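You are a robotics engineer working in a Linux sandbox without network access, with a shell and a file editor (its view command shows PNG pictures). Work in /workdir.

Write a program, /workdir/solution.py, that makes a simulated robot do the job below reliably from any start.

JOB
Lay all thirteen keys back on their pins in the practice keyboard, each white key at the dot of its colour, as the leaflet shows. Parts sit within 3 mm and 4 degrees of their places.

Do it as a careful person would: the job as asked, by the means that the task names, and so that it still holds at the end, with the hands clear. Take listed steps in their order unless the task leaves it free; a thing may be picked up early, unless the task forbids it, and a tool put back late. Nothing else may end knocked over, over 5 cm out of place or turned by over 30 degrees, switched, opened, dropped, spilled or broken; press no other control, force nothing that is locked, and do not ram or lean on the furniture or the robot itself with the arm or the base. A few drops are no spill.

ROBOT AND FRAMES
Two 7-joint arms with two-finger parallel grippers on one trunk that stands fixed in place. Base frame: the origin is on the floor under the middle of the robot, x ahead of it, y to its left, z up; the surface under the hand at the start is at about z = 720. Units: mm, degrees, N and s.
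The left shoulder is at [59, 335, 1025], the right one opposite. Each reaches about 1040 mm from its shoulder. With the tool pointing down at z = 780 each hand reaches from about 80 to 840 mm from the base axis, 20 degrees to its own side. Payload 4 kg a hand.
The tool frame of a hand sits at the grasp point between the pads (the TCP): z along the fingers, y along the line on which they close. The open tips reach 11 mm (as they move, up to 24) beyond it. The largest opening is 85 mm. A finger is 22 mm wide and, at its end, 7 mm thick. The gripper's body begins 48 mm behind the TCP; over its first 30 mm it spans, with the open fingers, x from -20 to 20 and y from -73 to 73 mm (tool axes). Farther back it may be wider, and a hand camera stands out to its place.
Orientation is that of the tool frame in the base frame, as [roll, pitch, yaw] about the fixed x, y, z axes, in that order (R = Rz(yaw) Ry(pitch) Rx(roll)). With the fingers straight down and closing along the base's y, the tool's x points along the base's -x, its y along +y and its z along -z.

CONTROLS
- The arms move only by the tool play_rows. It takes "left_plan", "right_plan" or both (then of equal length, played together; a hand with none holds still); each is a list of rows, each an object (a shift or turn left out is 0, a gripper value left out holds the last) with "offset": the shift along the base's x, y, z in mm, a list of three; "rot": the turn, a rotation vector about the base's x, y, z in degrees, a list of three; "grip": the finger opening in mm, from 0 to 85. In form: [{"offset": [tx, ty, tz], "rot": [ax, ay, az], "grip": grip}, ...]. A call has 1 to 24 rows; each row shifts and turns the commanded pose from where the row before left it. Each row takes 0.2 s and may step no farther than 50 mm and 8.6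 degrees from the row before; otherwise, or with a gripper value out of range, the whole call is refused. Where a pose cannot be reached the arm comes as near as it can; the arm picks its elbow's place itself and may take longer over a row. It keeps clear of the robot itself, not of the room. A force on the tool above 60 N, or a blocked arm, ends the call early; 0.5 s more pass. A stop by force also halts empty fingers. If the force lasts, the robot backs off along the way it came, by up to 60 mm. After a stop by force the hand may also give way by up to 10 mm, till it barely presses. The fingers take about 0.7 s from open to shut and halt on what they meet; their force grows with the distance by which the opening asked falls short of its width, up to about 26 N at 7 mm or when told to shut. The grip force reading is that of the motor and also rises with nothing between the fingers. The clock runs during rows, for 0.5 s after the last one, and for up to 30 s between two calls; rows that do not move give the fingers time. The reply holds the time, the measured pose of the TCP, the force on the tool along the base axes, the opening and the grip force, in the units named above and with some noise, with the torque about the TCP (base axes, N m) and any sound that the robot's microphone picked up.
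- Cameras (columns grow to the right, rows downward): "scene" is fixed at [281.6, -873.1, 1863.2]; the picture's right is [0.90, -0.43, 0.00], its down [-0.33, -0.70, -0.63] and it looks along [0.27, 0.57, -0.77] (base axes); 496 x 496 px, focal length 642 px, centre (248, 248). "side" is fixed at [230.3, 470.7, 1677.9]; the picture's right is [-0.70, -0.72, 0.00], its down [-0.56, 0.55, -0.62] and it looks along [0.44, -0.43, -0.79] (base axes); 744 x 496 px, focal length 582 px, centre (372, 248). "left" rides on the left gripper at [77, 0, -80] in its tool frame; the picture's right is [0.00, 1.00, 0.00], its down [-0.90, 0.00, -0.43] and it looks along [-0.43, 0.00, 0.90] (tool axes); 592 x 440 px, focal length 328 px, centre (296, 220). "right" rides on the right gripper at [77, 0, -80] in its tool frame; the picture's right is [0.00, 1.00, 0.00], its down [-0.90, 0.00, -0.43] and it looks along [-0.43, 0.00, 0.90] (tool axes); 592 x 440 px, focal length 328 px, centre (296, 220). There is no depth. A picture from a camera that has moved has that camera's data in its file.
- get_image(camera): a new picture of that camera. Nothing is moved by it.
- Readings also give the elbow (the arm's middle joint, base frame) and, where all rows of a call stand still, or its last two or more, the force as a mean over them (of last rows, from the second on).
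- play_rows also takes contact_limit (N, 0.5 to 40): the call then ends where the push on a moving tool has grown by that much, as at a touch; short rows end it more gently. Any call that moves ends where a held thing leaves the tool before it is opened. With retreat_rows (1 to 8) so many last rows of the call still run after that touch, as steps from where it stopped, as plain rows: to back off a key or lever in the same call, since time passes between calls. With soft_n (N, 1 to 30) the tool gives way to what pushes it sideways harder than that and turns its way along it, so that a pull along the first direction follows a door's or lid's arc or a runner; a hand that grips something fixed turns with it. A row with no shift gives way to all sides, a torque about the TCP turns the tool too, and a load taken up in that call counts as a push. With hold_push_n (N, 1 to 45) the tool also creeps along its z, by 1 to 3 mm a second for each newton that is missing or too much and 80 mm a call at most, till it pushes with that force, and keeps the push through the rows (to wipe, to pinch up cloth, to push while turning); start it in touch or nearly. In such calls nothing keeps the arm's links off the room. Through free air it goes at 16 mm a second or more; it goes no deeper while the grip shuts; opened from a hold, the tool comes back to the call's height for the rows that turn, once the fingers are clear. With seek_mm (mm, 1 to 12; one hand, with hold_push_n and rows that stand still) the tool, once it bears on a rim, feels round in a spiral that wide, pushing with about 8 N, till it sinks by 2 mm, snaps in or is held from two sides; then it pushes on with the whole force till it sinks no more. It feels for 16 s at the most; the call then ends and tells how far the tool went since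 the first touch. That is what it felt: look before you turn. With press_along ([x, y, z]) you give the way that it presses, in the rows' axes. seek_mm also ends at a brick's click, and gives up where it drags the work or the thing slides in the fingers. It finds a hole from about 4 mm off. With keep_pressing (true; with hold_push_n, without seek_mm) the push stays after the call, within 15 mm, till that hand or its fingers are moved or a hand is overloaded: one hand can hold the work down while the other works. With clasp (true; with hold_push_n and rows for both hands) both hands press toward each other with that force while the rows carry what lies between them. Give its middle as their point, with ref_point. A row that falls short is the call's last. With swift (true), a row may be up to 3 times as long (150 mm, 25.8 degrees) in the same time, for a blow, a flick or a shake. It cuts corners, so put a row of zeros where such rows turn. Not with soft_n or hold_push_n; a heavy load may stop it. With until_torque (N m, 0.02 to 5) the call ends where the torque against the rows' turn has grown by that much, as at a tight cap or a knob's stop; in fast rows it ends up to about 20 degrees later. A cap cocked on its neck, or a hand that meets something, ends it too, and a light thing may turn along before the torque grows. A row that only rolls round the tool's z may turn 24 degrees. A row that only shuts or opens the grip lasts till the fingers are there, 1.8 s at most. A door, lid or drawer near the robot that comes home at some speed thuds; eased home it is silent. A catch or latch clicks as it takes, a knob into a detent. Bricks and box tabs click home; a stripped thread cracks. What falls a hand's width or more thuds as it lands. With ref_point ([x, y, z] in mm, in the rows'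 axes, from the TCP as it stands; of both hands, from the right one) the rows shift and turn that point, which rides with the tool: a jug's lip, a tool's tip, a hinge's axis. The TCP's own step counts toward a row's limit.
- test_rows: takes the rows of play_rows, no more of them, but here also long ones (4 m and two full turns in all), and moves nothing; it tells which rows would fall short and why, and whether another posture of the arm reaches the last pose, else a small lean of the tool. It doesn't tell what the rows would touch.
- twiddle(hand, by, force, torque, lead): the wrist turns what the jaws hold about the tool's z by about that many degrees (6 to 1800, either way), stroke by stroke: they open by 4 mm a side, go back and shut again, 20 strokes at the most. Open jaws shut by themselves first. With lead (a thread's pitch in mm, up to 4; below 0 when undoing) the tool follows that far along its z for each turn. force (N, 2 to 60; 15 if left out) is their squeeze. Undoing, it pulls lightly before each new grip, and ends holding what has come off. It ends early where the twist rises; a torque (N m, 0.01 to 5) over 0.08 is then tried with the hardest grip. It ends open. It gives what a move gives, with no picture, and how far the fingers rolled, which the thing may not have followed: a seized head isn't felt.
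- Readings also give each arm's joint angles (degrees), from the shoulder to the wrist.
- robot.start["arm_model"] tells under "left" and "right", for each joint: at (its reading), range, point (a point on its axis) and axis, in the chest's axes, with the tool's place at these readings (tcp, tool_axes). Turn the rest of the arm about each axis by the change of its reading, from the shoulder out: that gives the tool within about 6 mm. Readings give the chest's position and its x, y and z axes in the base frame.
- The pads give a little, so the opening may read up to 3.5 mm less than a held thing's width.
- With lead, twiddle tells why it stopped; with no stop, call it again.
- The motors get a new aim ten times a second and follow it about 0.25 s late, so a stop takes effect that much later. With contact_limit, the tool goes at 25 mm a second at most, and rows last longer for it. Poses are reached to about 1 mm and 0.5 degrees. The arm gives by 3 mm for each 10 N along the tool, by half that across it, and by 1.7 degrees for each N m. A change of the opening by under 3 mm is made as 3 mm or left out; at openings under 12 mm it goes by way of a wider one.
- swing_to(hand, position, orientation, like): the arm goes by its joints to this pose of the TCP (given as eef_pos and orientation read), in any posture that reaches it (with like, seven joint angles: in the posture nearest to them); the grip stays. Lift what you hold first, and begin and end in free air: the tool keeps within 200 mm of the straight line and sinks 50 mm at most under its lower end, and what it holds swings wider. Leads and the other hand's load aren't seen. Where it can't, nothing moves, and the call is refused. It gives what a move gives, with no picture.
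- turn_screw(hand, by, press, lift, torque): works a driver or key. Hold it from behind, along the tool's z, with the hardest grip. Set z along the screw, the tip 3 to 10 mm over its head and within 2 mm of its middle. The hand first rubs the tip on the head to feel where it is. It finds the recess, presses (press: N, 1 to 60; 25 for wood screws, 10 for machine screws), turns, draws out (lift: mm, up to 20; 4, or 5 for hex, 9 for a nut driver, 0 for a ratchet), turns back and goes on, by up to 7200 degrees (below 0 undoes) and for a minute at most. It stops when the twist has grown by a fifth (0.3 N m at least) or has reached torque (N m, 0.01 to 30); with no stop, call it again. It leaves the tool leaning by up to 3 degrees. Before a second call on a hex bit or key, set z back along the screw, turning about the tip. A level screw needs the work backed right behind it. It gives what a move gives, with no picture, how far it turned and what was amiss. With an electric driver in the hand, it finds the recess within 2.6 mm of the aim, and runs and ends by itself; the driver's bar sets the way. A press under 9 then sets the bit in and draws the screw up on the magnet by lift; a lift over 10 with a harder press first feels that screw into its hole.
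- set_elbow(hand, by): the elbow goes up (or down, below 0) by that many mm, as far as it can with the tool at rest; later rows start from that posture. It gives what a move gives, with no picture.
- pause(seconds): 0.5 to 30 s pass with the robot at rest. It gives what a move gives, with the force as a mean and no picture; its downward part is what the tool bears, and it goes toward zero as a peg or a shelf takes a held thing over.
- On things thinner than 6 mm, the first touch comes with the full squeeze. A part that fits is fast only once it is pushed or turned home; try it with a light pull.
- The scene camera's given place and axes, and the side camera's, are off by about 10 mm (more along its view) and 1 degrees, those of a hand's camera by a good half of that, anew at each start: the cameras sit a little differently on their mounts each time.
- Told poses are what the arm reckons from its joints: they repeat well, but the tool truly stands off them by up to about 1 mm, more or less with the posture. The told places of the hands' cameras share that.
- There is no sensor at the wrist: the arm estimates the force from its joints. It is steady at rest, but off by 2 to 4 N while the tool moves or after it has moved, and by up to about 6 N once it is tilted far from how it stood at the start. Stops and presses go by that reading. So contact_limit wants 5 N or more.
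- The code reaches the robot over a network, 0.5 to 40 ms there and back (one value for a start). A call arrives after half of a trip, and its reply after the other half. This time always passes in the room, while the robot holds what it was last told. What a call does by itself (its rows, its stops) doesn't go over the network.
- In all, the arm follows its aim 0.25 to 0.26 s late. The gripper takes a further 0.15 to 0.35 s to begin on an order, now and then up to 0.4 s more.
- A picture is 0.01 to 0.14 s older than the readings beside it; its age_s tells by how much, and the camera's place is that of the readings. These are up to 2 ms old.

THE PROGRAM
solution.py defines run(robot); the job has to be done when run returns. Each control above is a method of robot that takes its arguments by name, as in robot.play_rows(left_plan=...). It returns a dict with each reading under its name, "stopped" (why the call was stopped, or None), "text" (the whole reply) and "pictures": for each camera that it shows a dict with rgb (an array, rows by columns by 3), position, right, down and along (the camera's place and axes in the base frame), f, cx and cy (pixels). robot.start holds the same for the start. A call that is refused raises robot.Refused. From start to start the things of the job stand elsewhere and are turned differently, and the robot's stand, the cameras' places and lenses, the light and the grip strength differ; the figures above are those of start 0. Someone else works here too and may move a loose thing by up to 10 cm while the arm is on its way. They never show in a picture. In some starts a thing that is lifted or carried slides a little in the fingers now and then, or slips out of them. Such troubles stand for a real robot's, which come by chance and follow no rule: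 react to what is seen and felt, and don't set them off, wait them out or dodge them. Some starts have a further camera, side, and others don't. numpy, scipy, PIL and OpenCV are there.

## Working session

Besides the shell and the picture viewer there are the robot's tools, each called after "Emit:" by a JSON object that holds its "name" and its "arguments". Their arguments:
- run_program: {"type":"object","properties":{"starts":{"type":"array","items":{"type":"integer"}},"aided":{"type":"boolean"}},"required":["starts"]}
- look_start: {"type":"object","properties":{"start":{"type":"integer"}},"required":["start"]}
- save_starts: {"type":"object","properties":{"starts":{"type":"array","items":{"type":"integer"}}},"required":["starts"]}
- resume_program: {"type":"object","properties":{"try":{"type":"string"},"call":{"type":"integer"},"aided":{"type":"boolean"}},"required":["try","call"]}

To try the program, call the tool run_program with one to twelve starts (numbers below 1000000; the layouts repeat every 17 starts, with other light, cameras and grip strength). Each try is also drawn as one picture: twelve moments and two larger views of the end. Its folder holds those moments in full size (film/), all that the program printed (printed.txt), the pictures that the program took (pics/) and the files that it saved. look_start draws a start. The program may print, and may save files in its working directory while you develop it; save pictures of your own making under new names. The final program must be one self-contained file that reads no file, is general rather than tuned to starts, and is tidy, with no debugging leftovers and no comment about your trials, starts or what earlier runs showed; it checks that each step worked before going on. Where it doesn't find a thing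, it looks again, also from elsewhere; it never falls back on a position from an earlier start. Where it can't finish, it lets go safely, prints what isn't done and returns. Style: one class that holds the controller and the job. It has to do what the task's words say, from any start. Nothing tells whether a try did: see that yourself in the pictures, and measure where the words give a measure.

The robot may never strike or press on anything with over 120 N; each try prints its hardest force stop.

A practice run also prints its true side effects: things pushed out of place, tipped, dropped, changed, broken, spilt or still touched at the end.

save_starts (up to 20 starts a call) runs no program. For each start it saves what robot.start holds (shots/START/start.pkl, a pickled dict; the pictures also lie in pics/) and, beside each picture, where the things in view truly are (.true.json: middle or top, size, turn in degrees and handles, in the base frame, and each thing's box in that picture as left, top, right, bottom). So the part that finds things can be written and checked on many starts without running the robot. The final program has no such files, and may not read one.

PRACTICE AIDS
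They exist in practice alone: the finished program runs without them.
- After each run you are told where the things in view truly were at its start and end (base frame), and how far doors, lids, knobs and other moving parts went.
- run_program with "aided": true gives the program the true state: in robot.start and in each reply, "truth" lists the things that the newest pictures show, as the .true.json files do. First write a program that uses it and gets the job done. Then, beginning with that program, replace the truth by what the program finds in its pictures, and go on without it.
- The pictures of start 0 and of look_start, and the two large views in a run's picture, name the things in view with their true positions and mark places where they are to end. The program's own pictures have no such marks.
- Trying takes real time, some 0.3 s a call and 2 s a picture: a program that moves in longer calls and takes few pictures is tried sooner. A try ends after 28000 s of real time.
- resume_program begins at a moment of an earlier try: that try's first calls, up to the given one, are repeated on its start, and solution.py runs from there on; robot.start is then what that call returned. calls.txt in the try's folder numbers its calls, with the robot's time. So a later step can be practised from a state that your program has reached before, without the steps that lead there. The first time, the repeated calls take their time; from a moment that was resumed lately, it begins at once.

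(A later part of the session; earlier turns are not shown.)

```bash
cd /workdir && sed -n 470,910p src/c_job.py; cat src/dev.py; cat src/extra.txt; cat build.sh
```

```text
    def search_at(self, point, fallen=True):
        hand = self.hands_for(point)[0]
        if self.ready(hand):
            view = self.view_of(hand, point - 45 * unit(point - self.arms[hand].shoulder), 370)
            self.note_keys(view)
            if fallen and self.missing():
                self.note_fallen_keys(hand, view)

    def search_near(self, point):
        """Looks at a place where something has changed, and round it while a key is missing."""
        self.search_at(point)
        for shift in ((0, 130, 0), (0, -130, 0), (110, 0, 0), (-110, 0, 0)):
            if len(self.missing()) > self.lost:
                self.search_at(point + self.row[:3, :3] @ shift)

    def survey(self):
        """Looks over the table on both sides of the frame, ever further out, until no key is missing."""
        rounds = [[(0, 260), (0, 460), (0, -320)], [(0, -220), (0, -450), (0, 360), (0, 0), (0, 580)],
                  [(ahead, aside) for ahead in (130, -100) for aside in (470, 230, 0, -230, -450)]]
        for stops in rounds:
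            points = [carried(self.row, (ahead, aside, 0)) for ahead, aside in stops]
            for point in sorted(points, key=lambda point: self.arms[self.hands_for(point)[0]].parked):
                if self.missing():
                    self.search_at(point, fallen=stops is not rounds[0] or self.border is not None)
        self.lost = len(self.missing())

    def take_stock(self):
        """Finds all keys, and notes the part of the table that is known to be clear of other things."""
        centre = self.frame[:3, 3]
        askew = (bearing(self.frame[:2, 0]) - bearing(centre) + 45) % 90 - 45
        self.row = pose(*centre, bearing(centre) + askew)
        self.survey()
        taken = np.vstack([corners(item) for item in (self.keyboard(), *self.loose)])
        self.border = spatial.ConvexHull(taken[:, :2]).equations

    def outside(self, points):
        """How far the points lie beyond that part of the table."""
        return np.max(points[..., :2] @ self.border[:, :2].T + self.border[:, 2], axis=-1)

    # ------------------------------------------------------------ planning

    def drop_height(self, place, grasps):
        """How far above its seat a key must be let go, in each grasp, for the fingers to clear its neighbours."""
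        points = carried(seat(place) @ grasps, finger_skin(KEYS[KINDS[place]].width + 6))
        return np.maximum(lift_to_clear(points, relief([thing(frame_shape(self.seated), np.eye(4))], 0)) + 1.5, 1.0)

    def whim(self, size=None):
        """Small chance costs, so that what has failed is tried in another way."""
        return self.chance.uniform(0, 4 * min(self.failures, 3), size)

    def plan_grasp(self, key, ground, goal, extra=0.0):
        """The best hand, grasp and opening to take the key and bring it over the goal, or None."""
        grasps = side_grasps(key.shape.kind, key.shape.quarter)
        stops = [key.pose, at_height(key.pose, TABLE + self.CARRY), at_height(goal, TABLE + self.CARRY), goal]
        costs = np.array([self.effort(hand, key, *(stop @ grasps.tools for stop in stops)) for hand in HANDS])
        costs += grasps.costs + extra + self.whim(costs.shape)
        for play in (12, 6):
            clear = self.fingers_clear(grasps, np.isfinite(costs).any(0), key.pose, play, ground)
            if clear.any():
                hand, i = np.unravel_index(np.where(clear, costs, np.inf).argmin(), costs.shape)
                return Record(hand=HANDS[hand], grasp=grasps.tools[i], width=grasps.widths[i], play=play,
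                              sidestep=0, goal=goal, cost=costs[hand, i])
        return None

    @staticmethod
    def fingers_clear(grasps, which, where, play, ground):
        """Which of the chosen grasps of a key at that pose leave room for the fingers, open by play."""
        clear = np.zeros(len(which), bool)
        for width in np.unique(grasps.widths[which]):
            some = which & (grasps.widths == width)
            clear[some] = lift_to_clear(carried(where @ grasps.tools[some], finger_skin(width + play)), ground) < -1
        return clear

    def plan_lay(self, key, ground, place):
        """The way to bring an upright key straight to its pins, or None."""
        situation = (place, *self.seated)
        if situation not in self.drops:
            grasps = side_grasps(KINDS[place], 0)
            self.drops[situation] = np.where(grasps.sighted, self.drop_height(place, grasps.tools), np.inf)
        drops = self.drops[situation]
        return self.plan_grasp(key, ground, self.frame @ seat(place),
                               np.where(drops < 22, drops + 2 * np.maximum(drops - 18, 0), np.inf))

    def plan_roll(self, key, ground):
        """The way to roll a fallen key towards upright where it lies, or None if there is no room or reach."""
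        options, ways = [], rolling_grasps(key.shape) if lies_flat(key) else []
        for (grasp, width, roll, sidestep, cost), shift in product(ways, span(18, 6)):
            goal = put_on_table(key.shape, rolled(thing(key.shape, levelled(key.pose) @ pose(y=shift)), roll))
            tools = np.array([key.pose @ pose(y=sidestep), goal, raised(key.pose, self.CARRY), raised(goal, 50)]) @ grasp
            points = carried(tools[:2], hand_skin(width + 8)).reshape(-1, 3)
            beyond = self.outside(points)
            if (np.any((beyond > 25) & (points[:, 2] < TABLE + 70)) or lift_to_clear(points, ground) > -1
                    or lift_to_clear(carried(goal, key.shape.footprint + (0, 0, 4)), ground) > 0):
                continue
            cost += abs(shift) / 6 + max(beyond.max(), 0) / 50 + self.whim()
            options += [Record(hand=hand, grasp=grasp, width=width, play=8, sidestep=sidestep, goal=goal, roll=roll,
                               cost=cost + self.effort(hand, key, *tools)) for hand in HANDS]
        return min((plan for plan in options if np.isfinite(plan.cost)), key=lambda plan: plan.cost, default=None)

    def on_clear_ground(self, shape, spots):
        """Whether a key at these poses lies, all but its very ends, on the part of the table that is known."""
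        body = shape.footprint[(shape.footprint[:, 0] > shape.front + 30) & (shape.footprint[:, 0] < shape.tail - 30)]
        return self.outside(carried(spots, body)).max(-1) < 4

    def free_spots(self, key, around):
        """Poses for the key on the clear part of the table, apart from all else; the roomiest first."""
        taken = spatial.cKDTree(np.vstack([carried(other.pose, other.shape.footprint) for other in around])[:, :2])
        steps = lattice(span(90, 30), span(640, 6), [0], [0], [0], [0, 180])
        spots = nudged(put_on_table(key.shape, self.row), steps)
        spots = spots[self.on_clear_ground(key.shape, spots)]
        room = taken.query(carried(spots, key.shape.footprint)[..., :2])[0].min(1)
        costs = np.linalg.norm(spots[:, :2, 3] - key.pose[:2, 3], axis=1) / 40 - np.minimum(room, 36)
        return [spots[i] for i in np.argsort(costs) if room[i] > 10]

    def plan_relay(self, key, around, suits):
        """The way to carry the key to a free spot that suits what is to follow, or None."""
        ground, grasps = relief(around), side_grasps(key.shape.kind, key.shape.quarter)
        clear = self.fingers_clear(grasps, np.isfinite(grasps.costs), key.pose, 6, ground)
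        for spot in self.free_spots(key, around)[:250] if clear.any() else ():
            if suits(thing(key.shape, spot), ground):
                roomy = self.fingers_clear(grasps, clear, spot, 8, ground)
                plan = self.plan_grasp(key, ground, spot, np.where(roomy, 0, np.inf))
                if plan:
                    return plan
        return None

    def plan_drag(self, key, ground):
        """The way to draw a key that cannot be gripped where it lies to where it can, or None."""
        if self.plan_grasp(key, ground, key.pose):
            return None
        tools, costs = pressing_poses(key.shape)
        shifts = lattice(span(60, 30), span(24, 8), [0])
        for shift in sorted(shifts, key=lambda shift: abs(shift[0]) / 3 + abs(abs(shift[1]) - 16)):
            goal = pose(*levelled(key.pose)[:3, :3] @ shift) @ key.pose
            body = carried(goal, key.shape.footprint + (0, 0, 4))
            if (lift_to_clear(body, ground) > 0 or not self.on_clear_ground(key.shape, goal)
                    or not self.plan_grasp(thing(key.shape, goal), ground, goal)):
                continue
            stops = [where @ tools for where in (raised(key.pose, self.CARRY), key.pose, goal)]
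            clear = np.all([lift_to_clear(carried(stop, finger_skin(0)), ground) < -1 for stop in stops], axis=0)
            totals = [np.where(clear, costs + self.whim(len(costs)) + self.effort(hand, key, *stops), np.inf)
                      for hand in HANDS]
            hand, i = np.unravel_index(np.argmin(totals), np.shape(totals))
            if np.isfinite(totals[hand][i]):
                return Record(hand=HANDS[hand], grasp=tools[i], width=0, play=0, sidestep=0, goal=goal, cost=totals[hand][i])
        return None

    def way_for(self, key, around, action, planner):
        """The action itself if it can be done with the key where it lies, else a move that makes it possible."""
        ground = relief(around)
        for step, planning in ((action, lambda: planner(key, ground)),
                               (self.relay, lambda: self.plan_relay(key, around, planner)),
                               (self.drag, lambda: self.plan_drag(key, ground))):
            plan = planning()
            if plan:
                return step, key, plan
        return None

    def make_room(self, key, action, planner):
        """A move of another key without which there would be a way for this one, or None."""
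        for other in sorted(self.others(key), key=partial(gap_between, key)):
            way = self.way_for(key, [item for item in self.around(key) if item is not other], action, planner)
            if way:
                needed = (key, other, thing(key.shape, way[2].goal))
                plan = self.plan_relay(other, self.around(other),
                                       lambda moved, _: min(gap_between(moved, item) for item in needed) > 12)
                if plan:
                    return self.relay, other, plan
        return None

    def candidates(self, place):
        """The loose keys that may belong to a place: upright ones first, black ones from left to right."""
        kind = KINDS[place]
        way = np.sign(self.frame[:2, 1] @ self.row[:2, 1])
        keys = [key for key in self.loose if key.shape.kind == kind or key.shape.quarter and BLACK not in (kind, key.shape.kind)]
        return sorted(keys, key=lambda key: (key.shape.quarter > 0, -way * middle(key) @ self.row[:3, 1]))

    # ------------------------------------------------------------ handling a key

    def holding(self, hand):
        """Whether a key is still between the fingers."""
        if self.opening(hand) < 6:
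            self.arms[hand].held = None
        return self.arms[hand].held is not None

    def approach(self, key, plan):
        """Brings the fingers just over a key, with two looks on the way to see that it still lies there."""
        hand, around = plan.hand, self.around(key)
        above = at_height(key.pose, max(key.pose[2, 3] + 60, TABLE + self.CARRY + 10))
        if not (self.ready(hand) and self.travel(hand, above @ plan.grasp, grip=plan.width + plan.play)):
            return False
        self.loose = self.others(key)
        for height in (40, 30):
            view = self.look(hand)
            seen = fit([view], best_of([view], key, level_poses(key.pose, 5, 2), around), ON_TABLE, around)
            if seen.count >= 15 and seen.score < 0.65:
                return False
            key.pose = seen.pose
            if not self.move(hand, raised(key.pose @ pose(y=plan.sidestep), height) @ plan.grasp, pace=25):
                return False
        return True

    def take(self, key, plan):
        """Shuts the fingers on a key, and tells whether they hold it as planned."""
        hand = plan.hand
        if not self.approach(key, plan):
            return False
        self.origin = key.pose
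        if self.move(hand, *(key.pose @ pose(y=share * plan.sidestep) @ plan.grasp for share in (1, -0.15)), feel=True):
            self.grip(hand, 0)
            if abs(self.opening(hand) - plan.width) < 3.5 or not lies_flat(key) and self.opening(hand) > 8:
                x, _, z, _, pitch, _ = step_between(key.pose @ plan.grasp, self.measured(hand))
                self.arms[hand].held = thing(key.shape, inverse(nudged(plan.grasp, (x, 0, z, 0, pitch, 0))))
                if self.check_hold(hand, self.look(hand)):
                    return True
        self.let_go(hand, plan.width + plan.play)
        return False

    def let_go(self, hand, opening):
        self.grip(hand, opening)
        self.arms[hand].held = None
        self.move(hand, raised(self.arms[hand].aim, 50), pace=15)

    def bring(self, hand, *poses, **how):
        """Takes the held key through the poses, and tells whether it got there."""
        held = self.arms[hand].held
        arrived = self.move(hand, *(where @ inverse(held.pose) for where in poses), **how)
        self.trail = middle(thing(held.shape, self.measured(hand) @ held.pose))
        return self.holding(hand) and arrived

    def carry(self, hand, goal):
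        """Lifts the held key clear of everything, sees how it sits, and brings it level over the goal."""
        arm = self.arms[hand]
        now = thing(arm.held.shape, arm.aim @ arm.held.pose)
        height = max(TABLE + self.CARRY, now.pose[2, 3] + TABLE + PIN_TOP + 10 - corners(now)[:, 2].min())
        if not self.bring(hand, at_height(now.pose, height), pace=20):
            return False
        self.check_hold(hand, self.look(hand))
        stops = (at_height(levelled(now.pose), height), at_height(goal, height), at_height(goal, TABLE + self.CARRY))
        return self.bring(hand, *stops, pace=30)

    def check_hold(self, hand, view):
        """Measures how the key now sits in the fingers. False if the view does not show it where it should."""
        held = self.arms[hand].held
        pinch = carried(inverse(held.pose), (0, 0, FINGER_TIP - 6))
        before = thing(about(held.shape, pinch), view.tool @ held.pose @ pose(*pinch))
        seen = fit([view], before, (1.5, 0.7, 1, 0.2, 0.5, 0.5))
        if seen.score < 0.9:
            slides = nudged(before.pose, lattice(span(20, 1), [-1, 0, 1], span(8, 2), [0], span(14, 2), [0]))
            slid = fit([view], best_of([view], before, slides), (2, 0.7, 2, 0.2, 2, 0.5))
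            seen = slid if slid.score > seen.score + 0.05 else seen
        if seen.score > 0.6:
            held.pose = inverse(view.tool) @ seen.pose @ pose(*-pinch)
        return seen.score > 0.6 or seen.count < 15

    def set_down(self, hand, spot):
        """Puts the held key on the table at the spot, and lets it go once it is down."""
        arm = self.arms[hand]
        width = self.opening(hand)
        if self.carry(hand, spot):
            self.check_hold(hand, self.look(hand))
            self.bring(hand, raised(spot, 40), pace=20)
        if self.holding(hand):
            self.bring(hand, put_on_table(arm.held.shape, spot), feel=True)
        self.let_go(hand, width + 8)

    def on_pins(self, place, key):
        """Whether both pins of the place have entered the slots of a key at that pose."""
        mouths = carried(inverse(self.frame) @ key, [(0, 0, 0), (GUIDE_X - PIN_X[place], 0, 0)])
        pins = [(PIN_X[place], PIN_Y[place]), (GUIDE_X, PIN_Y[place])]
        return np.all(np.abs(mouths[:, :2] - pins) < (6, 4)) and np.all(mouths[:, 2] < (PIN_TOP - 7, GUIDE_TOP - 4))

    def lower_onto_pins(self, hand, place):
        """Lowers the held key over its two pins, and tells whether they went in."""
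        arm = self.arms[hand]
        for _ in range(3):
            if not self.carry(hand, self.frame @ seat(place)):
                return False
            view = self.look(hand)
            if not self.check_hold(hand, view):
                return False
            key = thing(arm.held.shape, view.tool @ arm.held.pose)
            found = self.frame_in(view, self.frame, 3, (1.5, 1.5, 0.5, 0.1, 0.1, 0.3), [key])
            drop = self.drop_height(place, inverse(arm.held.pose)[None])[0]
            if found is None or drop > 25:
                return False
            self.frame = at_height(levelled(found), TABLE)
            goal = self.frame @ seat(place)
            if self.bring(hand, at_height(goal, TABLE + self.HOVER), pace=10):
                self.bring(hand, raised(goal, drop), feel=True)
            if not self.holding(hand):
                return False
            view = self.look(hand)
            if self.check_hold(hand, view) and self.on_pins(place, view.tool @ arm.held.pose):
                return True
        return False

    def is_home(self, key, place):
        error = step_between(self.frame @ seat(place), key.pose)
        return key.shape is KEYS[KINDS[place]] and np.all(np.abs(error) < (3, 2.5, 4, 5, 2.5, 2))

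    def sits(self, view, place):
        """Whether the view shows the right key home on the pins of a place."""
        shape = KEYS[KINDS[place]]
        around = [thing(frame_shape(tuple(other for other in self.seated if other != place)), self.frame)]
        seen = fit([view], thing(shape, self.frame @ seat(place)), (0.5, 0.5, 4, 0.5, 1.5, 0.7), around)
        # Ebony against the frame's dark floor shows no outline, so only the other edges are judged.
        edges = edges_in_sight(view, thing(some_edges(shape, ~shape.outline), seen.pose), around)
        return (len(edges.points) >= 30 and agreement(view, edges, seen.pose[None])[0] > 0.7
                and self.is_home(seen, place) and not 28 < dot_error(view, seen) < np.inf)

    def inspect(self, places):
        """Looks at the frame and keeps as seated only those of the places whose keys are seen to be home."""
        hand = min(self.hands_for(self.frame[:3, 3]), key=lambda hand: self.arms[hand].parked)
        doubtful = list(places)
        for height, aside in ((330, 0), (290, -40), (290, 40)):
            if doubtful and self.ready(hand):
                view = self.view_of(hand, carried(self.frame, (0, aside, 0)) - 35 * self.row[:3, 0], height)
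                found = self.frame_in(view, self.frame, 4)
                if found is None and not self.seek_frame():
                    return False
                self.frame = self.frame if found is None else found
                doubtful = [place for place in doubtful if not self.sits(view, place)]
        self.seated = tuple(sorted({*self.seated, *places} - {*doubtful}))
        return not doubtful

    def lay(self, key, plan, place):
        """Takes a key to its pins. One that will not go on is put back where it was."""
        hand = plan.hand
        if not self.take(key, plan):
            return False
        if self.lower_onto_pins(hand, place):
            self.let_go(hand, plan.width + 6)
        elif self.holding(hand):
            self.set_down(hand, self.origin)
            self.seek_frame()
            return False
        return self.over_frame(self.trail) and self.inspect([place])

    def relay(self, key, plan):
        """Moves a key to another spot on the table."""
        if not self.take(key, plan):
            return False
        self.set_down(plan.hand, plan.goal)
        return True

    def drag(self, key, plan):
        """Draws a key a little way over the table under the shut fingertips."""
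        hand, arm = plan.hand, self.arms[plan.hand]
        shift = pose(*plan.goal[:3, 3] - key.pose[:3, 3])
        if not self.approach(key, plan):
            return False
        touched = not self.move(hand, raised(key.pose, -6) @ plan.grasp, feel=True)
        done = touched and self.stroke(hand, shift @ arm.aim)
        self.move(hand, raised(arm.aim, 50), pace=15)
        return done

    def roll(self, key, plan):
        """Lifts a fallen key a little, rolls it about its length and sets it down again."""
        hand = plan.hand
        if not self.take(key, plan):
            return False
        shift = plan.goal[:3, 3] - rolled(key, plan.roll)[:3, 3]
        turning = [raised(pose(*share * shift) @ rolled(key, share * plan.roll), 12) for share in np.linspace(0, 1, 14)]
        done = self.bring(hand, *turning, pace=8) and self.bring(hand, plan.goal, feel=True)
        if self.holding(hand) and not done:
            now = self.arms[hand].aim @ self.arms[hand].held.pose
            self.bring(hand, put_on_table(key.shape, now), feel=True)
        self.let_go(hand, plan.width + plan.play)
        return done

    # ------------------------------------------------------------ the whole job

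    def next_action(self):
        """What to do next: a key that lies on something goes to the table; else the first open place is served."""
        for key in self.loose:
            plan = None if lies_flat(key) else self.plan_relay(key, self.around(key), lambda moved, ground: True)
            if plan:
                return self.relay, key, plan
        for place in self.open_places():
            tasks = [(key, self.roll, self.plan_roll) if key.shape.quarter else
                     (key, partial(self.lay, place=place), partial(self.plan_lay, place=place))
                     for key in self.candidates(place)]
            for key, action, planner in tasks:
                step = self.way_for(key, self.around(key), action, planner)
                if step:
                    return step
            for task in tasks[:1]:
                step = self.make_room(*task)
                if step:
                    return step
        return None

    def act(self, action, key, plan):
        """Does one action, and looks for the key afterwards unless it has ended on its pins."""
        before, self.trail = len(self.seated), middle(key)
        done = action(key, plan)
        self.failures = 0 if len(self.seated) > before else self.failures + (not done)
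        if len(self.seated) == before and self.frame is not None:
            self.search_near(at_height(pose(*self.trail), TABLE)[:3, 3])
            if len(self.missing()) > self.lost:
                self.survey()

    def work(self):
        if not self.seek_frame():
            return
        self.take_stock()
        fresh_looks = 0
        for _ in range(5 * len(NOTES)):
            if len(self.seated) == len(NOTES) and self.inspect(self.seated):
                return
            step = None if self.frame is None else self.next_action()
            if step:
                self.act(*step)
            elif fresh_looks < 2 and self.seek_frame():
                fresh_looks += 1
                self.inspect(self.seated)
                self.loose = []
                self.survey()
            else:
                return

    def run(self):
        try:
            self.work()
        except self.robot.Refused as refusal:
            print(f"The robot refused a move: {refusal}")
        finally:
            for hand in HANDS:
                if self.holding(hand):
                    self.set_down(hand, self.origin)
                self.park(hand)
            left = ", ".join(NOTES[place] for place in self.open_places())
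            print(f"Not laid on their pins: {left}" if left else "All thirteen keys sit on their pins.")


def run(robot):
    KeyboardJob(robot).run()

# ---- development logging (not part of the final program)
import pickle as _pk, functools as _ft, time as _time
np.set_printoptions(precision=2, suppress=True, linewidth=170)
_lines = []; _count = []
def _say(text, loud=False):
    _lines.append(text)
    if loud and sum(_count) < 14: _count.append(1); print(text[:110])
def _fmt(v):
    if isinstance(v, np.ndarray) and v.shape == (4, 4):
        e = Rotation.from_matrix(v[:3, :3]).as_euler('xyz', degrees=True)
        return '<%.1f %.1f %.1f|%.1f %.1f %.1f>' % (*v[:3, 3], *e)
    if isinstance(v, Record):
        if hasattr(v, 'rgb'): return 'view%s' % getattr(v, 'n', '')
        if hasattr(v, 'grasp'): return 'plan(%s c=%.1f tip=%s %s)' % (v.hand, v.cost, carried(v.grasp, (0, 0, FINGER_TIP)).round(0), _fmt(v.grasp).split('|')[1])
        if hasattr(v, 'shape'): return '%s/%s%s%s' % (getattr(v.shape, 'kind', 'frame'), getattr(v.shape, 'quarter', ''), _fmt(v.pose), ' s=%.2f n=%d' % (v.score, v.count) if hasattr(v, 'count') else '')
    if isinstance(v, dict): return '{}'
    if isinstance(v, partial): return v.func.__name__ + str(v.keywords)
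    if callable(v): return getattr(v, '__name__', '?')
    if isinstance(v, (list, tuple)): return '[' + ' '.join(_fmt(x) for x in v[:3]) + ']'
    if isinstance(v, (float, np.floating)): return '%.2f' % v
    return str(v)
class _Rec:
    def __init__(s, r): s.r = r; s.start = r.start; s.Refused = r.Refused; s.n = 0; s.log = []; s.truth = None
    def __getattr__(s, name):
        def call(**kw):
            try: out = getattr(s.r, name)(**kw)
            except s.Refused as e:
                _say('   REFUSED %s %s' % (name, e), True); s.log.append((name, kw, None)); raise
            s.n += 1; s.log.append((name, kw, {x: y for x, y in out.items() if x not in ('pictures', 'truth')}))
            if out.get('stopped'): _say('   STOP #%d %s' % (s.n, out['stopped'][:90]), 'contact' not in out['stopped'])
            for l in out['text'].split('\n'):
                if any(w in l.lower() for w in ('sound', 'heard', 'thud', 'click', 'microph')): _say('   SOUND #%d %s' % (s.n, l[:150]), True)
            return out
        return call
_last = {}
_fit0 = fit
def fit(*a, **k):
    _last['fit'] = r = _fit0(*a, **k); return r
_lfk0 = locate_fallen_key
def locate_fallen_key(views, rough, kinds):
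    r = _lfk0(views, rough, kinds); _say('   fallen %s: %s -> %s merit %.2f' % ([v.n for v in views], _fmt(rough), _fmt(r), getattr(r, 'merit', -1)), True); return r
def _wrap(name, extra=None, only_false=False, loud='false'):
    f = getattr(KeyboardJob, name)
    @_ft.wraps(f)
    def g(self, *a, **k):
        r = f(self, *a, **k)
        bad = r is None or (isinstance(r, (bool, np.bool_)) and not r)
        if only_false and not bad: return r
        _say('#%d t%.0f %s(%s) -> %s %s' % (self.robot.n, self.reading['time'], name, ', '.join(_fmt(x) for x in a[:2]), _fmt(r), extra(self, a, r) if extra else ''), loud == 'always' or (loud == 'false' and bad))
        return r
    setattr(KeyboardJob, name, g)
_sc = lambda s, a, r: 's=%.2f n=%d' % (_last['fit'].score, _last['fit'].count)
_look0 = KeyboardJob.look
def _look(self, hand):
    v = _look0(self, hand); v.n = self.robot.n; return v
KeyboardJob.look = _look
_keys = lambda s, a, r: 'missing %s; ' % s.missing() + ' '.join('%s/%d(%.0f,%.0f,%.0f)' % (k.shape.kind, k.shape.quarter, *middle(k)[:2], bearing(k.pose[:2, 0])) for k in s.loose)
_wrap('move', lambda s, a, r: 'at %s q=%s F=%s' % (_fmt(s.measured(a[0])), s.reading[a[0] + '_joint angles'], s.reading[a[0] + '_ft_force']), True, 'never')
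_wrap('swing'); _wrap('locate_frame', lambda s, a, r: _fmt(s.frame)); _wrap('frame_in', _sc)
_wrap('calibrate', lambda s, a, r: '%s %s' % (s.arms[a[0]].mount_error, _fmt(s.frame)))
_wrap('survey', _keys, loud='never'); _wrap('search_at', _keys, loud='never'); _wrap('next_action')
_wrap('take', lambda s, a, r: _sc(s, a, r) + ' w=%.1f q=%s' % (s.opening(a[1].hand), s.reading[a[1].hand + '_joint angles']))
_wrap('check_hold', lambda s, a, r: _sc(s, a, r) + ' w=%.1f F=%s %s' % (s.opening(a[0]), s.reading[a[0] + '_ft_force'], _fmt(inverse(s.arms[a[0]].held.pose))))
_wrap('lay', loud='never'); _wrap('roll', loud='always'); _wrap('relay', loud='always'); _wrap('lower_onto_pins', loud='never'); _wrap('inspect')
_wrap('sits', lambda s, a, r: _sc(s, a, r) + ' %s' % step_between(s.frame @ seat(a[1]), _last['fit'].pose))
_wrap('drag', loud='always'); _wrap('approach', _sc, True, 'never'); _wrap('stroke', lambda s, a, r: _fmt(s.measured(a[0])) + str(s.reading[a[0] + '_ft_force']), loud='never'); _wrap('on_pins'); _wrap('travel', None, True)
for _n in EXTRA: _wrap(_n)
def run(robot):
    rec = _Rec(robot); t0 = _time.time(); job = KeyboardJob(rec)
    try: job.run()
    except Exception:
        import traceback; _say(traceback.format_exc()); print(traceback.format_exc())
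    finally:
        _count.clear(); _say('real %.0f s, cpu %.0f s, sim %.0f s' % (_time.time() - t0, _time.process_time(), job.reading['time']), True)
        open('dev.txt', 'w').write('\n'.join(_lines) + '\n')
        _pk.dump(rec.log, open('log.pkl', 'wb'))
#!/bin/bash
cd /workdir
cat src/a_model.py src/b_vision.py src/c_job.py > solution.py
if [ "$1" = dev ]; then echo "EXTRA = '$(cat src/extra.txt)'.split()" >> solution.py; cat src/dev.py >> solution.py; fi
if [ -n "$2" ]; then cat "$2" >> solution.py; fi
python3 -c "import runpy,time;t=time.time();runpy.run_path('solution.py');print('loads in %.1fs'%(time.time()-t))"
```

```bash
cd /workdir && cat off.py && ls runs && grep -n "" runs/013_start37/dev.txt | sed -n 60,130p | cut -c1-260
```

```text
"""offline helpers: load a run's pictures"""
import json, glob, os, pickle, runpy, types, numpy as np, cv2
from PIL import Image
np.set_printoptions(precision=2, suppress=True, linewidth=170)
def lib():
    src = ''.join(open('/workdir/src/'+f).read() for f in ('a_model.py','b_vision.py','c_job.py'))
    m = types.ModuleType('sol'); exec(compile(src,'sol','exec'), m.__dict__); return m
S = lib()
def pic(fn):
    d = json.load(open(fn[:-4]+'.json')); d['rgb'] = np.array(Image.open(fn).convert('RGB')); return d
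def pics(run):
    """call number -> (camera, picture)"""
    run = glob.glob('/workdir/runs/%s*'%run)[0]
    calls = [l.split() for l in open(run+'/calls.txt')]
    nums = [int(c[0]) for c in calls if c[-1]=='get_image']
    files = sorted((f for f in glob.glob(run+'/pics/*.png') if not os.path.basename(f).startswith('000')), key=lambda f:int(os.path.basename(f).split('_')[0]))
    nums = nums[-len(files):]
    return {n:f for n,f in zip(nums,files)}
def log(run):
    return pickle.load(open(glob.glob('/workdir/runs/%s*'%run)[0]+'/log.pkl','rb'))
MOUNT = None
def mount():
    st = pickle.load(open('/workdir/shots/0/start.pkl','rb'))
    r,p,y = st['left_orientation']
    return S.inverse(S.pose(*st['left_eef_pos'],y,p,r)) @ S.camera_pose(st['pictures']['left'])
MOUNT = mount()
def view(fn, err=None, opening=85):
    p = pic(fn); told = S.camera_pose(p); tool = told @ S.inverse(MOUNT)
    v = S.make_view(p, told if err is None else S.nudged(told, np.array(err,float)), [S.thing(S.gripper_shape(opening, 8 if err is None else 1.5), tool)])
    v.tool = tool; v.told = told; v.raw = p['rgb']; return v
def fmt(v):
    e = S.Rotation.from_matrix(v[:3, :3]).as_euler('xyz', degrees=True)
    return '<%.1f %.1f %.1f|%.1f %.1f %.1f>' % (*v[:3, 3], *e)
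def draw(v, items, sc=2):
    im = cv2.resize(v.raw, None, fx=sc, fy=sc, interpolation=cv2.INTER_CUBIC)
    for it in items:
        e = S.edges_in_sight(v, it, [o for o in items if o is not it])
        px, nr = S.edge_pixels(v, e, it.pose)
        for p,s in zip(px, S.edge_strength(v, e, px, nr)):
            cv2.circle(im, tuple(int(round(x*16)) for x in (p+0.5)*sc-0.5), 20, (0,255,0) if s>3 else (255,0,255), -1, cv2.LINE_AA, 4)
    return im
002_start0
003_start0
004_start0
005_start0
006_start0
007_start0
008_start0
009_start0
010_start0
011_start0
012_start19
012_start21
012_start24
012_start32
013_start35
013_start37
013_start39
013_start40
013_start43
013_start45
013_start47
013_start50
60:#120 t231 frame_in(view120, <668.1 -135.2 720.0|-0.0 0.0 -1.3>) -> <666.5 -135.7 720.3|0.0 0.0 -0.9> s=0.86 n=151
61:#123 t235 check_hold(left, view123) -> True s=0.98 n=53 w=11.9 F=[-1.3, -0.8, 0.3] <17.6 -0.0 28.7|-180.0 -25.6 0.0>
62:#123 t235 on_pins(3, <714.0 -91.8 762.7|-0.1 0.3 -0.9>) -> True 
63:#123 t235 lower_onto_pins(left, 3) -> True 
64:#127 t240 frame_in(view127, <666.5 -135.7 720.0|0.0 0.0 -0.9>) -> <666.6 -136.1 720.0|-0.0 0.0 -0.6> s=0.87 n=448
65:#127 t240 sits(view127, 3) -> True s=0.98 n=76 [ 0.05  0.15  0.63 -0.08  0.06 -0.24]
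66:#127 t240 inspect([3]) -> True 
67:#127 t240 lay(black/0<735.3 218.2 720.0|0.0 -0.0 -2.6> s=1.00 n=91, plan(left c=18.5 tip=[27.  0.  8.] 180.0 -25.0 0.0>)) -> True 
68:#127 t240 next_action() -> [lay{'place': 4} E/0<687.3 24.1 720.0|-0.0 -0.0 -4.9> s=1.00 n=115 plan(right c=20.6 tip=[60.  0.  7.] 180.0 -20.0 0.0>)] 
69:#130 t254 swing(left, <396.1 438.9 1003.1|180.0 -10.0 15.0>) -> True 
70:#138 t267 check_hold(right, view138) -> True s=1.00 n=35 w=12.8 F=[-0.3, -0.6, 0.4] <52.2 -0.4 28.5|-180.0 -19.9 0.2>
71:#138 t267 take(E/0<687.2 26.2 720.0|-0.0 -0.0 -5.5> s=1.00 n=115, plan(right c=20.6 tip=[60.  0.  7.] 180.0 -20.0 0.0>)) -> True s=1.00 n=35 w=12.8 q=[43.7, 71.9, 36.1, 46.6, -27.2, 51.6, -26.7]
72:#140 t269 check_hold(right, view140) -> False s=0.41 n=36 w=12.8 F=[-0.3, -1.7, -0.7] <52.2 -0.4 28.5|-180.0 -19.9 0.2>
73:#142 t271 check_hold(right, view142) -> True s=0.90 n=36 w=12.8 F=[-1.0, -0.8, -0.8] <51.7 -0.6 23.1|180.0 -24.7 0.5>
74:#142 t271 frame_in(view142, <666.6 -136.1 720.0|-0.0 0.0 -0.6>) -> <667.4 -133.1 720.2|-0.0 0.1 -1.7> s=0.84 n=153
75:#145 t274 check_hold(right, view145) -> True s=1.00 n=35 w=12.8 F=[-2.3, 0.8, 0.8] <51.6 -0.6 23.4|180.0 -24.7 0.5>
76:#145 t274 on_pins(4, <693.2 -103.6 767.7|0.0 -0.1 -1.7>) -> True 
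77:#145 t274 lower_onto_pins(right, 4) -> True 
78:#149 t280 frame_in(view149, <667.4 -133.1 720.0|0.0 0.0 -1.7>) -> <668.2 -135.5 720.0|-0.0 0.0 -1.3> s=0.89 n=456
79:#149 t280 sits(view149, 4) -> True s=0.98 n=111 [ 0.4  -0.17  0.48 -0.09  0.01 -0.25]
80:#149 t280 inspect([4]) -> True 
81:#149 t280 lay(E/0<687.2 26.2 720.0|-0.0 -0.0 -5.5> s=1.00 n=115, plan(right c=20.6 tip=[60.  0.  7.] 180.0 -20.0 0.0>)) -> True 
82:#149 t280 next_action() -> [lay{'place': 5} F/0<773.2 -559.2 720.0|-0.0 -0.0 -1.3> s=1.00 n=110 plan(right c=20.1 tip=[48.  0.  7.] 180.0 -20.0 0.0>)] 
83:#157 t292 check_hold(right, view157) -> True s=1.00 n=44 w=11.9 F=[-0.5, -0.6, 1.2] <40.2 -0.4 28.7|-180.0 -20.0 0.1>
84:#157 t292 take(F/0<772.6 -557.1 720.0|0.0 -0.0 -1.3> s=1.00 n=110, plan(right c=20.1 tip=[48.  0.  7.] 180.0 -20.0 0.0>)) -> True s=1.00 n=44 w=11.9 q=[-12.4, 71.2, 22.0, 43.3, -33.8, 51.1, 32.9]
85:#159 t294 check_hold(right, view159) -> False s=0.39 n=42 w=11.9 F=[-1.3, -0.2, -1.3] <40.2 -0.4 28.7|-180.0 -20.0 0.1>
86:   STOP #160 stopped in row 5 (right hand): the held thing left the tool; the commanded pose is now the
87:#160 t295 move(right, <812.6 -558.0 830.7|-180.0 -20.0 -1.3>) -> False at <794.7 -453.5 831.8|179.9 -20.2 -1.2> q=[-0.9, 58.2, 24.4, 58.2, -32.0, 49.2, 27.2] F=[-0.6, 0.4, 1.1]
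88:#160 t295 lower_onto_pins(right, 5) -> False 
89:#160 t295 lay(F/0<772.6 -557.1 720.0|0.0 -0.0 -1.3> s=1.00 n=110, plan(right c=20.1 tip=[48.  0.  7.] 180.0 -20.0 0.0>)) -> False 
90:   fallen [162, 164, 166]: F/3<768.7 -487.2 719.9|0.5 -0.2 -3.6> s=1.00 n=93 -> F/3<768.7 -487.0 719.9|0.6 -0.1 -3.7> s=0.97 n=93 merit 0.97
91:#166 t305 search_at([ 740.47 -456.9   720.  ]) -> None missing []; high C/0(642,-376,3) A/0(681,-283,-3) black/0(724,-322,-5) black/0(687,-520,-3) black/0(741,66,-4) G/0(669,175,-8) B/0(651,117,-1) F/3(755,-481,-4)
92:#166 t305 next_action() -> [relay F/3<768.7 -487.0 719.9|0.6 -0.1 -3.7> s=0.97 n=93 plan(right c=10.6 tip=[41.  0.  5.] 180.0 -15.0 0.0>)] 
93:#174 t317 check_hold(right, view174) -> True s=1.00 n=37 w=18.0 F=[-0.6, -1.5, 0.8] <35.0 -0.4 27.4|180.0 -15.0 0.3>
94:#174 t317 take(F/3<768.8 -485.8 719.9|0.6 -0.1 -3.7> s=0.97 n=93, plan(right c=10.6 tip=[41.  0.  5.] 180.0 -15.0 0.0>)) -> True s=1.00 n=37 w=18.0 q=[-5.2, 70.2, 25.0, 45.2, -32.2, 54.7, 23.7]
95:#176 t319 check_hold(right, view176) -> False s=0.06 n=38 w=18.0 F=[0.1, -0.3, 0.3] <35.0 -0.4 27.4|180.0 -15.0 0.3>
96:#178 t321 check_hold(right, view178) -> False s=0.49 n=43 w=18.0 F=[-0.1, -1.2, -0.5] <35.0 -0.4 27.4|180.0 -15.0 0.3>
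97:#182 t328 relay(F/3<768.8 -485.8 719.9|0.6 -0.1 -3.7> s=0.97 n=93, plan(right c=10.6 tip=[41.  0.  5.] 180.0 -15.0 0.0>)) -> True 
98:   fallen [184, 186, 188]: F/3<727.7 -463.8 719.2|-0.8 -0.4 -1.1> s=1.00 n=101 -> F/3<727.5 -463.4 719.5|1.1 -0.2 -1.2> s=0.97 n=92 merit 0.97
99:#188 t340 search_at([ 713.23 -456.84  720.  ]) -> None missing []; high C/0(642,-376,3) A/0(681,-283,-3) black/0(724,-322,-5) black/0(687,-520,-3) black/0(741,66,-4) G/0(669,175,-8) B/0(651,117,-1) F/3(714,-458,-1)
100:#188 t340 next_action() -> [relay F/3<727.5 -463.4 719.5|1.1 -0.2 -1.2> s=0.97 n=92 plan(right c=10.0 tip=[25.  0.  6.] 180.0 -20.0 0.0>)] 
101:#196 t351 check_hold(right, view196) -> True s=1.00 n=42 w=18.0 F=[0.0, 0.1, 0.4] <17.3 -0.4 27.4|180.0 -20.0 0.4>
102:#196 t351 take(F/3<727.4 -462.1 719.6|1.1 -0.2 -1.1> s=0.97 n=92, plan(right c=10.0 tip=[25.  0.  6.] 180.0 -20.0 0.0>)) -> True s=1.00 n=42 w=18.0 q=[-5.1, 58.7, 16.5, 73.8, -35.5, 33.1, 37.3]
103:#198 t353 check_hold(right, view198) -> False s=0.52 n=47 w=18.0 F=[-0.6, -0.3, 1.1] <17.3 -0.4 27.4|180.0 -20.0 0.4>
104:#200 t355 check_hold(right, view200) -> False s=0.56 n=47 w=18.0 F=[-0.4, -0.2, 0.9] <17.3 -0.4 27.4|180.0 -20.0 0.4>
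105:#204 t362 relay(F/3<727.4 -462.1 719.6|1.1 -0.2 -1.1> s=0.97 n=92, plan(right c=10.0 tip=[25.  0.  6.] 180.0 -20.0 0.0>)) -> True 
106:   fallen [206, 208, 210]: F/3<727.1 -463.8 719.6|-0.5 -0.0 -0.9> s=1.00 n=101 -> F/3<727.1 -463.3 719.7|1.1 -0.2 -1.0> s=0.93 n=92 merit 0.93
107:#210 t374 search_at([ 712.82 -457.29  720.  ]) -> None missing []; high C/0(642,-376,3) A/0(681,-283,-3) black/0(724,-322,-5) black/0(687,-520,-3) black/0(741,66,-4) G/0(669,175,-8) B/0(651,117,-1) F/3(713,-458,-1)
108:#210 t374 next_action() -> [roll F/3<727.1 -463.3 719.7|1.1 -0.2 -1.0> s=0.93 n=92 plan(right c=18.8 tip=[ 0. 10. 10.] 180.0 -55.0 -90.0>)] 
109:#213 t386 swing(right, <688.1 -442.7 910.0|-179.7 -53.9 -91.2>) -> True 
110:#221 t394 check_hold(right, view221) -> True s=0.85 n=71 w=18.0 F=[-1.2, 0.0, 1.1] <0.8 29.7 16.3|-177.0 -54.9 -92.6>
111:#221 t394 take(F/3<727.3 -463.2 719.7|1.1 -0.1 -1.0> s=0.93 n=92, plan(right c=18.8 tip=[ 0. 10. 10.] 180.0 -55.0 -90.0>)) -> True s=0.85 n=71 w=18.0 q=[12.9, 81.8, 3.0, 38.4, 49.5, 81.3, -121.0]
112:#225 t404 roll(F/3<727.3 -463.2 719.7|1.1 -0.1 -1.0> s=0.93 n=92, plan(right c=18.8 tip=[ 0. 10. 10.] 180.0 -55.0 -90.0>)) -> True 
113:#227 t409 search_at([ 713.43 -455.49  720.  ]) -> None missing []; high C/0(642,-376,3) A/0(681,-283,-3) F/0(715,-452,-2) black/0(724,-322,-5) black/0(687,-520,-3) black/0(741,66,-4) G/0(669,175,-8) B/0(651,117,-1)
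114:#227 t409 next_action() -> [lay{'place': 5} F/0<729.4 -447.3 720.0|-0.0 -0.0 -2.5> s=1.00 n=123 plan(right c=20.1 tip=[52.  0.  6.] 180.0 -15.0 0.0>)] 
115:#235 t422 check_hold(right, view235) -> True s=1.00 n=38 w=11.9 F=[0.2, 0.4, 3.9] <46.0 -0.4 28.1|-180.0 -15.2 0.2>
116:#235 t422 take(F/0<729.4 -445.6 720.0|-0.0 0.0 -2.5> s=1.00 n=123, plan(right c=20.1 tip=[52.  0.  6.] 180.0 -15.0 0.0>)) -> True s=1.00 n=38 w=11.9 q=[-25.9, 70.6, -42.5, 56.7, 48.7, 52.1, -16.7]
117:#237 t424 check_hold(right, view237) -> False s=0.35 n=42 w=11.9 F=[1.0, -0.4, 0.3] <46.0 -0.4 28.1|-180.0 -15.2 0.2>
118:#239 t428 check_hold(right, view239) -> True s=0.85 n=38 w=11.9 F=[-0.7, -0.8, 0.1] <45.9 -0.4 28.2|-180.0 -15.4 0.2>
119:#239 t428 frame_in(view239, <668.2 -135.5 720.0|-0.0 0.0 -1.3>) -> <667.8 -134.0 719.9|-0.0 0.1 -1.6> s=0.86 n=175
120:#242 t432 check_hold(right, view242) -> True s=1.00 n=38 w=11.9 F=[0.5, 0.0, -0.3] <45.9 -0.4 28.0|-180.0 -15.3 0.3>
121:#242 t432 on_pins(5, <693.7 -118.0 762.5|-0.1 0.1 -1.6>) -> True 
122:#242 t432 lower_onto_pins(right, 5) -> True 
123:#246 t437 frame_in(view246, <667.8 -134.0 720.0|0.0 0.0 -1.6>) -> <668.1 -135.2 720.0|0.0 0.0 -1.4> s=0.88 n=469
124:#246 t437 sits(view246, 5) -> True s=1.00 n=121 [-0.11 -0.15  0.07 -0.17  0.02 -0.31]
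125:#246 t437 inspect([5]) -> True 
126:#246 t437 lay(F/0<729.4 -445.6 720.0|-0.0 0.0 -2.5> s=1.00 n=123, plan(right c=20.1 tip=[52.  0.  6.] 180.0 -15.0 0.0>)) -> True 
127:#246 t437 next_action() -> [lay{'place': 6} black/0<751.1 65.2 720.0|0.0 -0.0 -3.8> s=1.00 n=76 plan(right c=18.6 tip=[23.  0.  8.] 180.0 -30.0 0.0>)] 
128:#254 t448 check_hold(right, view254) -> True s=0.88 n=55 w=11.9 F=[0.3, -0.8, 1.5] <11.4 -0.5 28.5|-180.0 -30.3 0.5>
129:#254 t448 take(black/0<751.5 66.5 720.0|0.0 -0.0 -4.4> s=1.00 n=76, plan(right c=18.6 tip=[23.  0.  8.] 180.0 -30.0 0.0>)) -> True s=0.88 n=55 w=11.9 q=[28.3, 74.8, -27.7, 43.3, 60.1, 51.7, -69.3]
130:#256 t450 check_hold(right, view256) -> False s=0.43 n=55 w=11.9 F=[-0.6, 0.7, -0.1] <11.4 -0.5 28.5|-180.0 -30.3 0.5>
```

```bash
cd /workdir; nproc; free -g
```

```text
2
               total        used        free      shared  buff/cache   available
Mem:               3           0           3           0           0           3
Swap:              0           0           0
```

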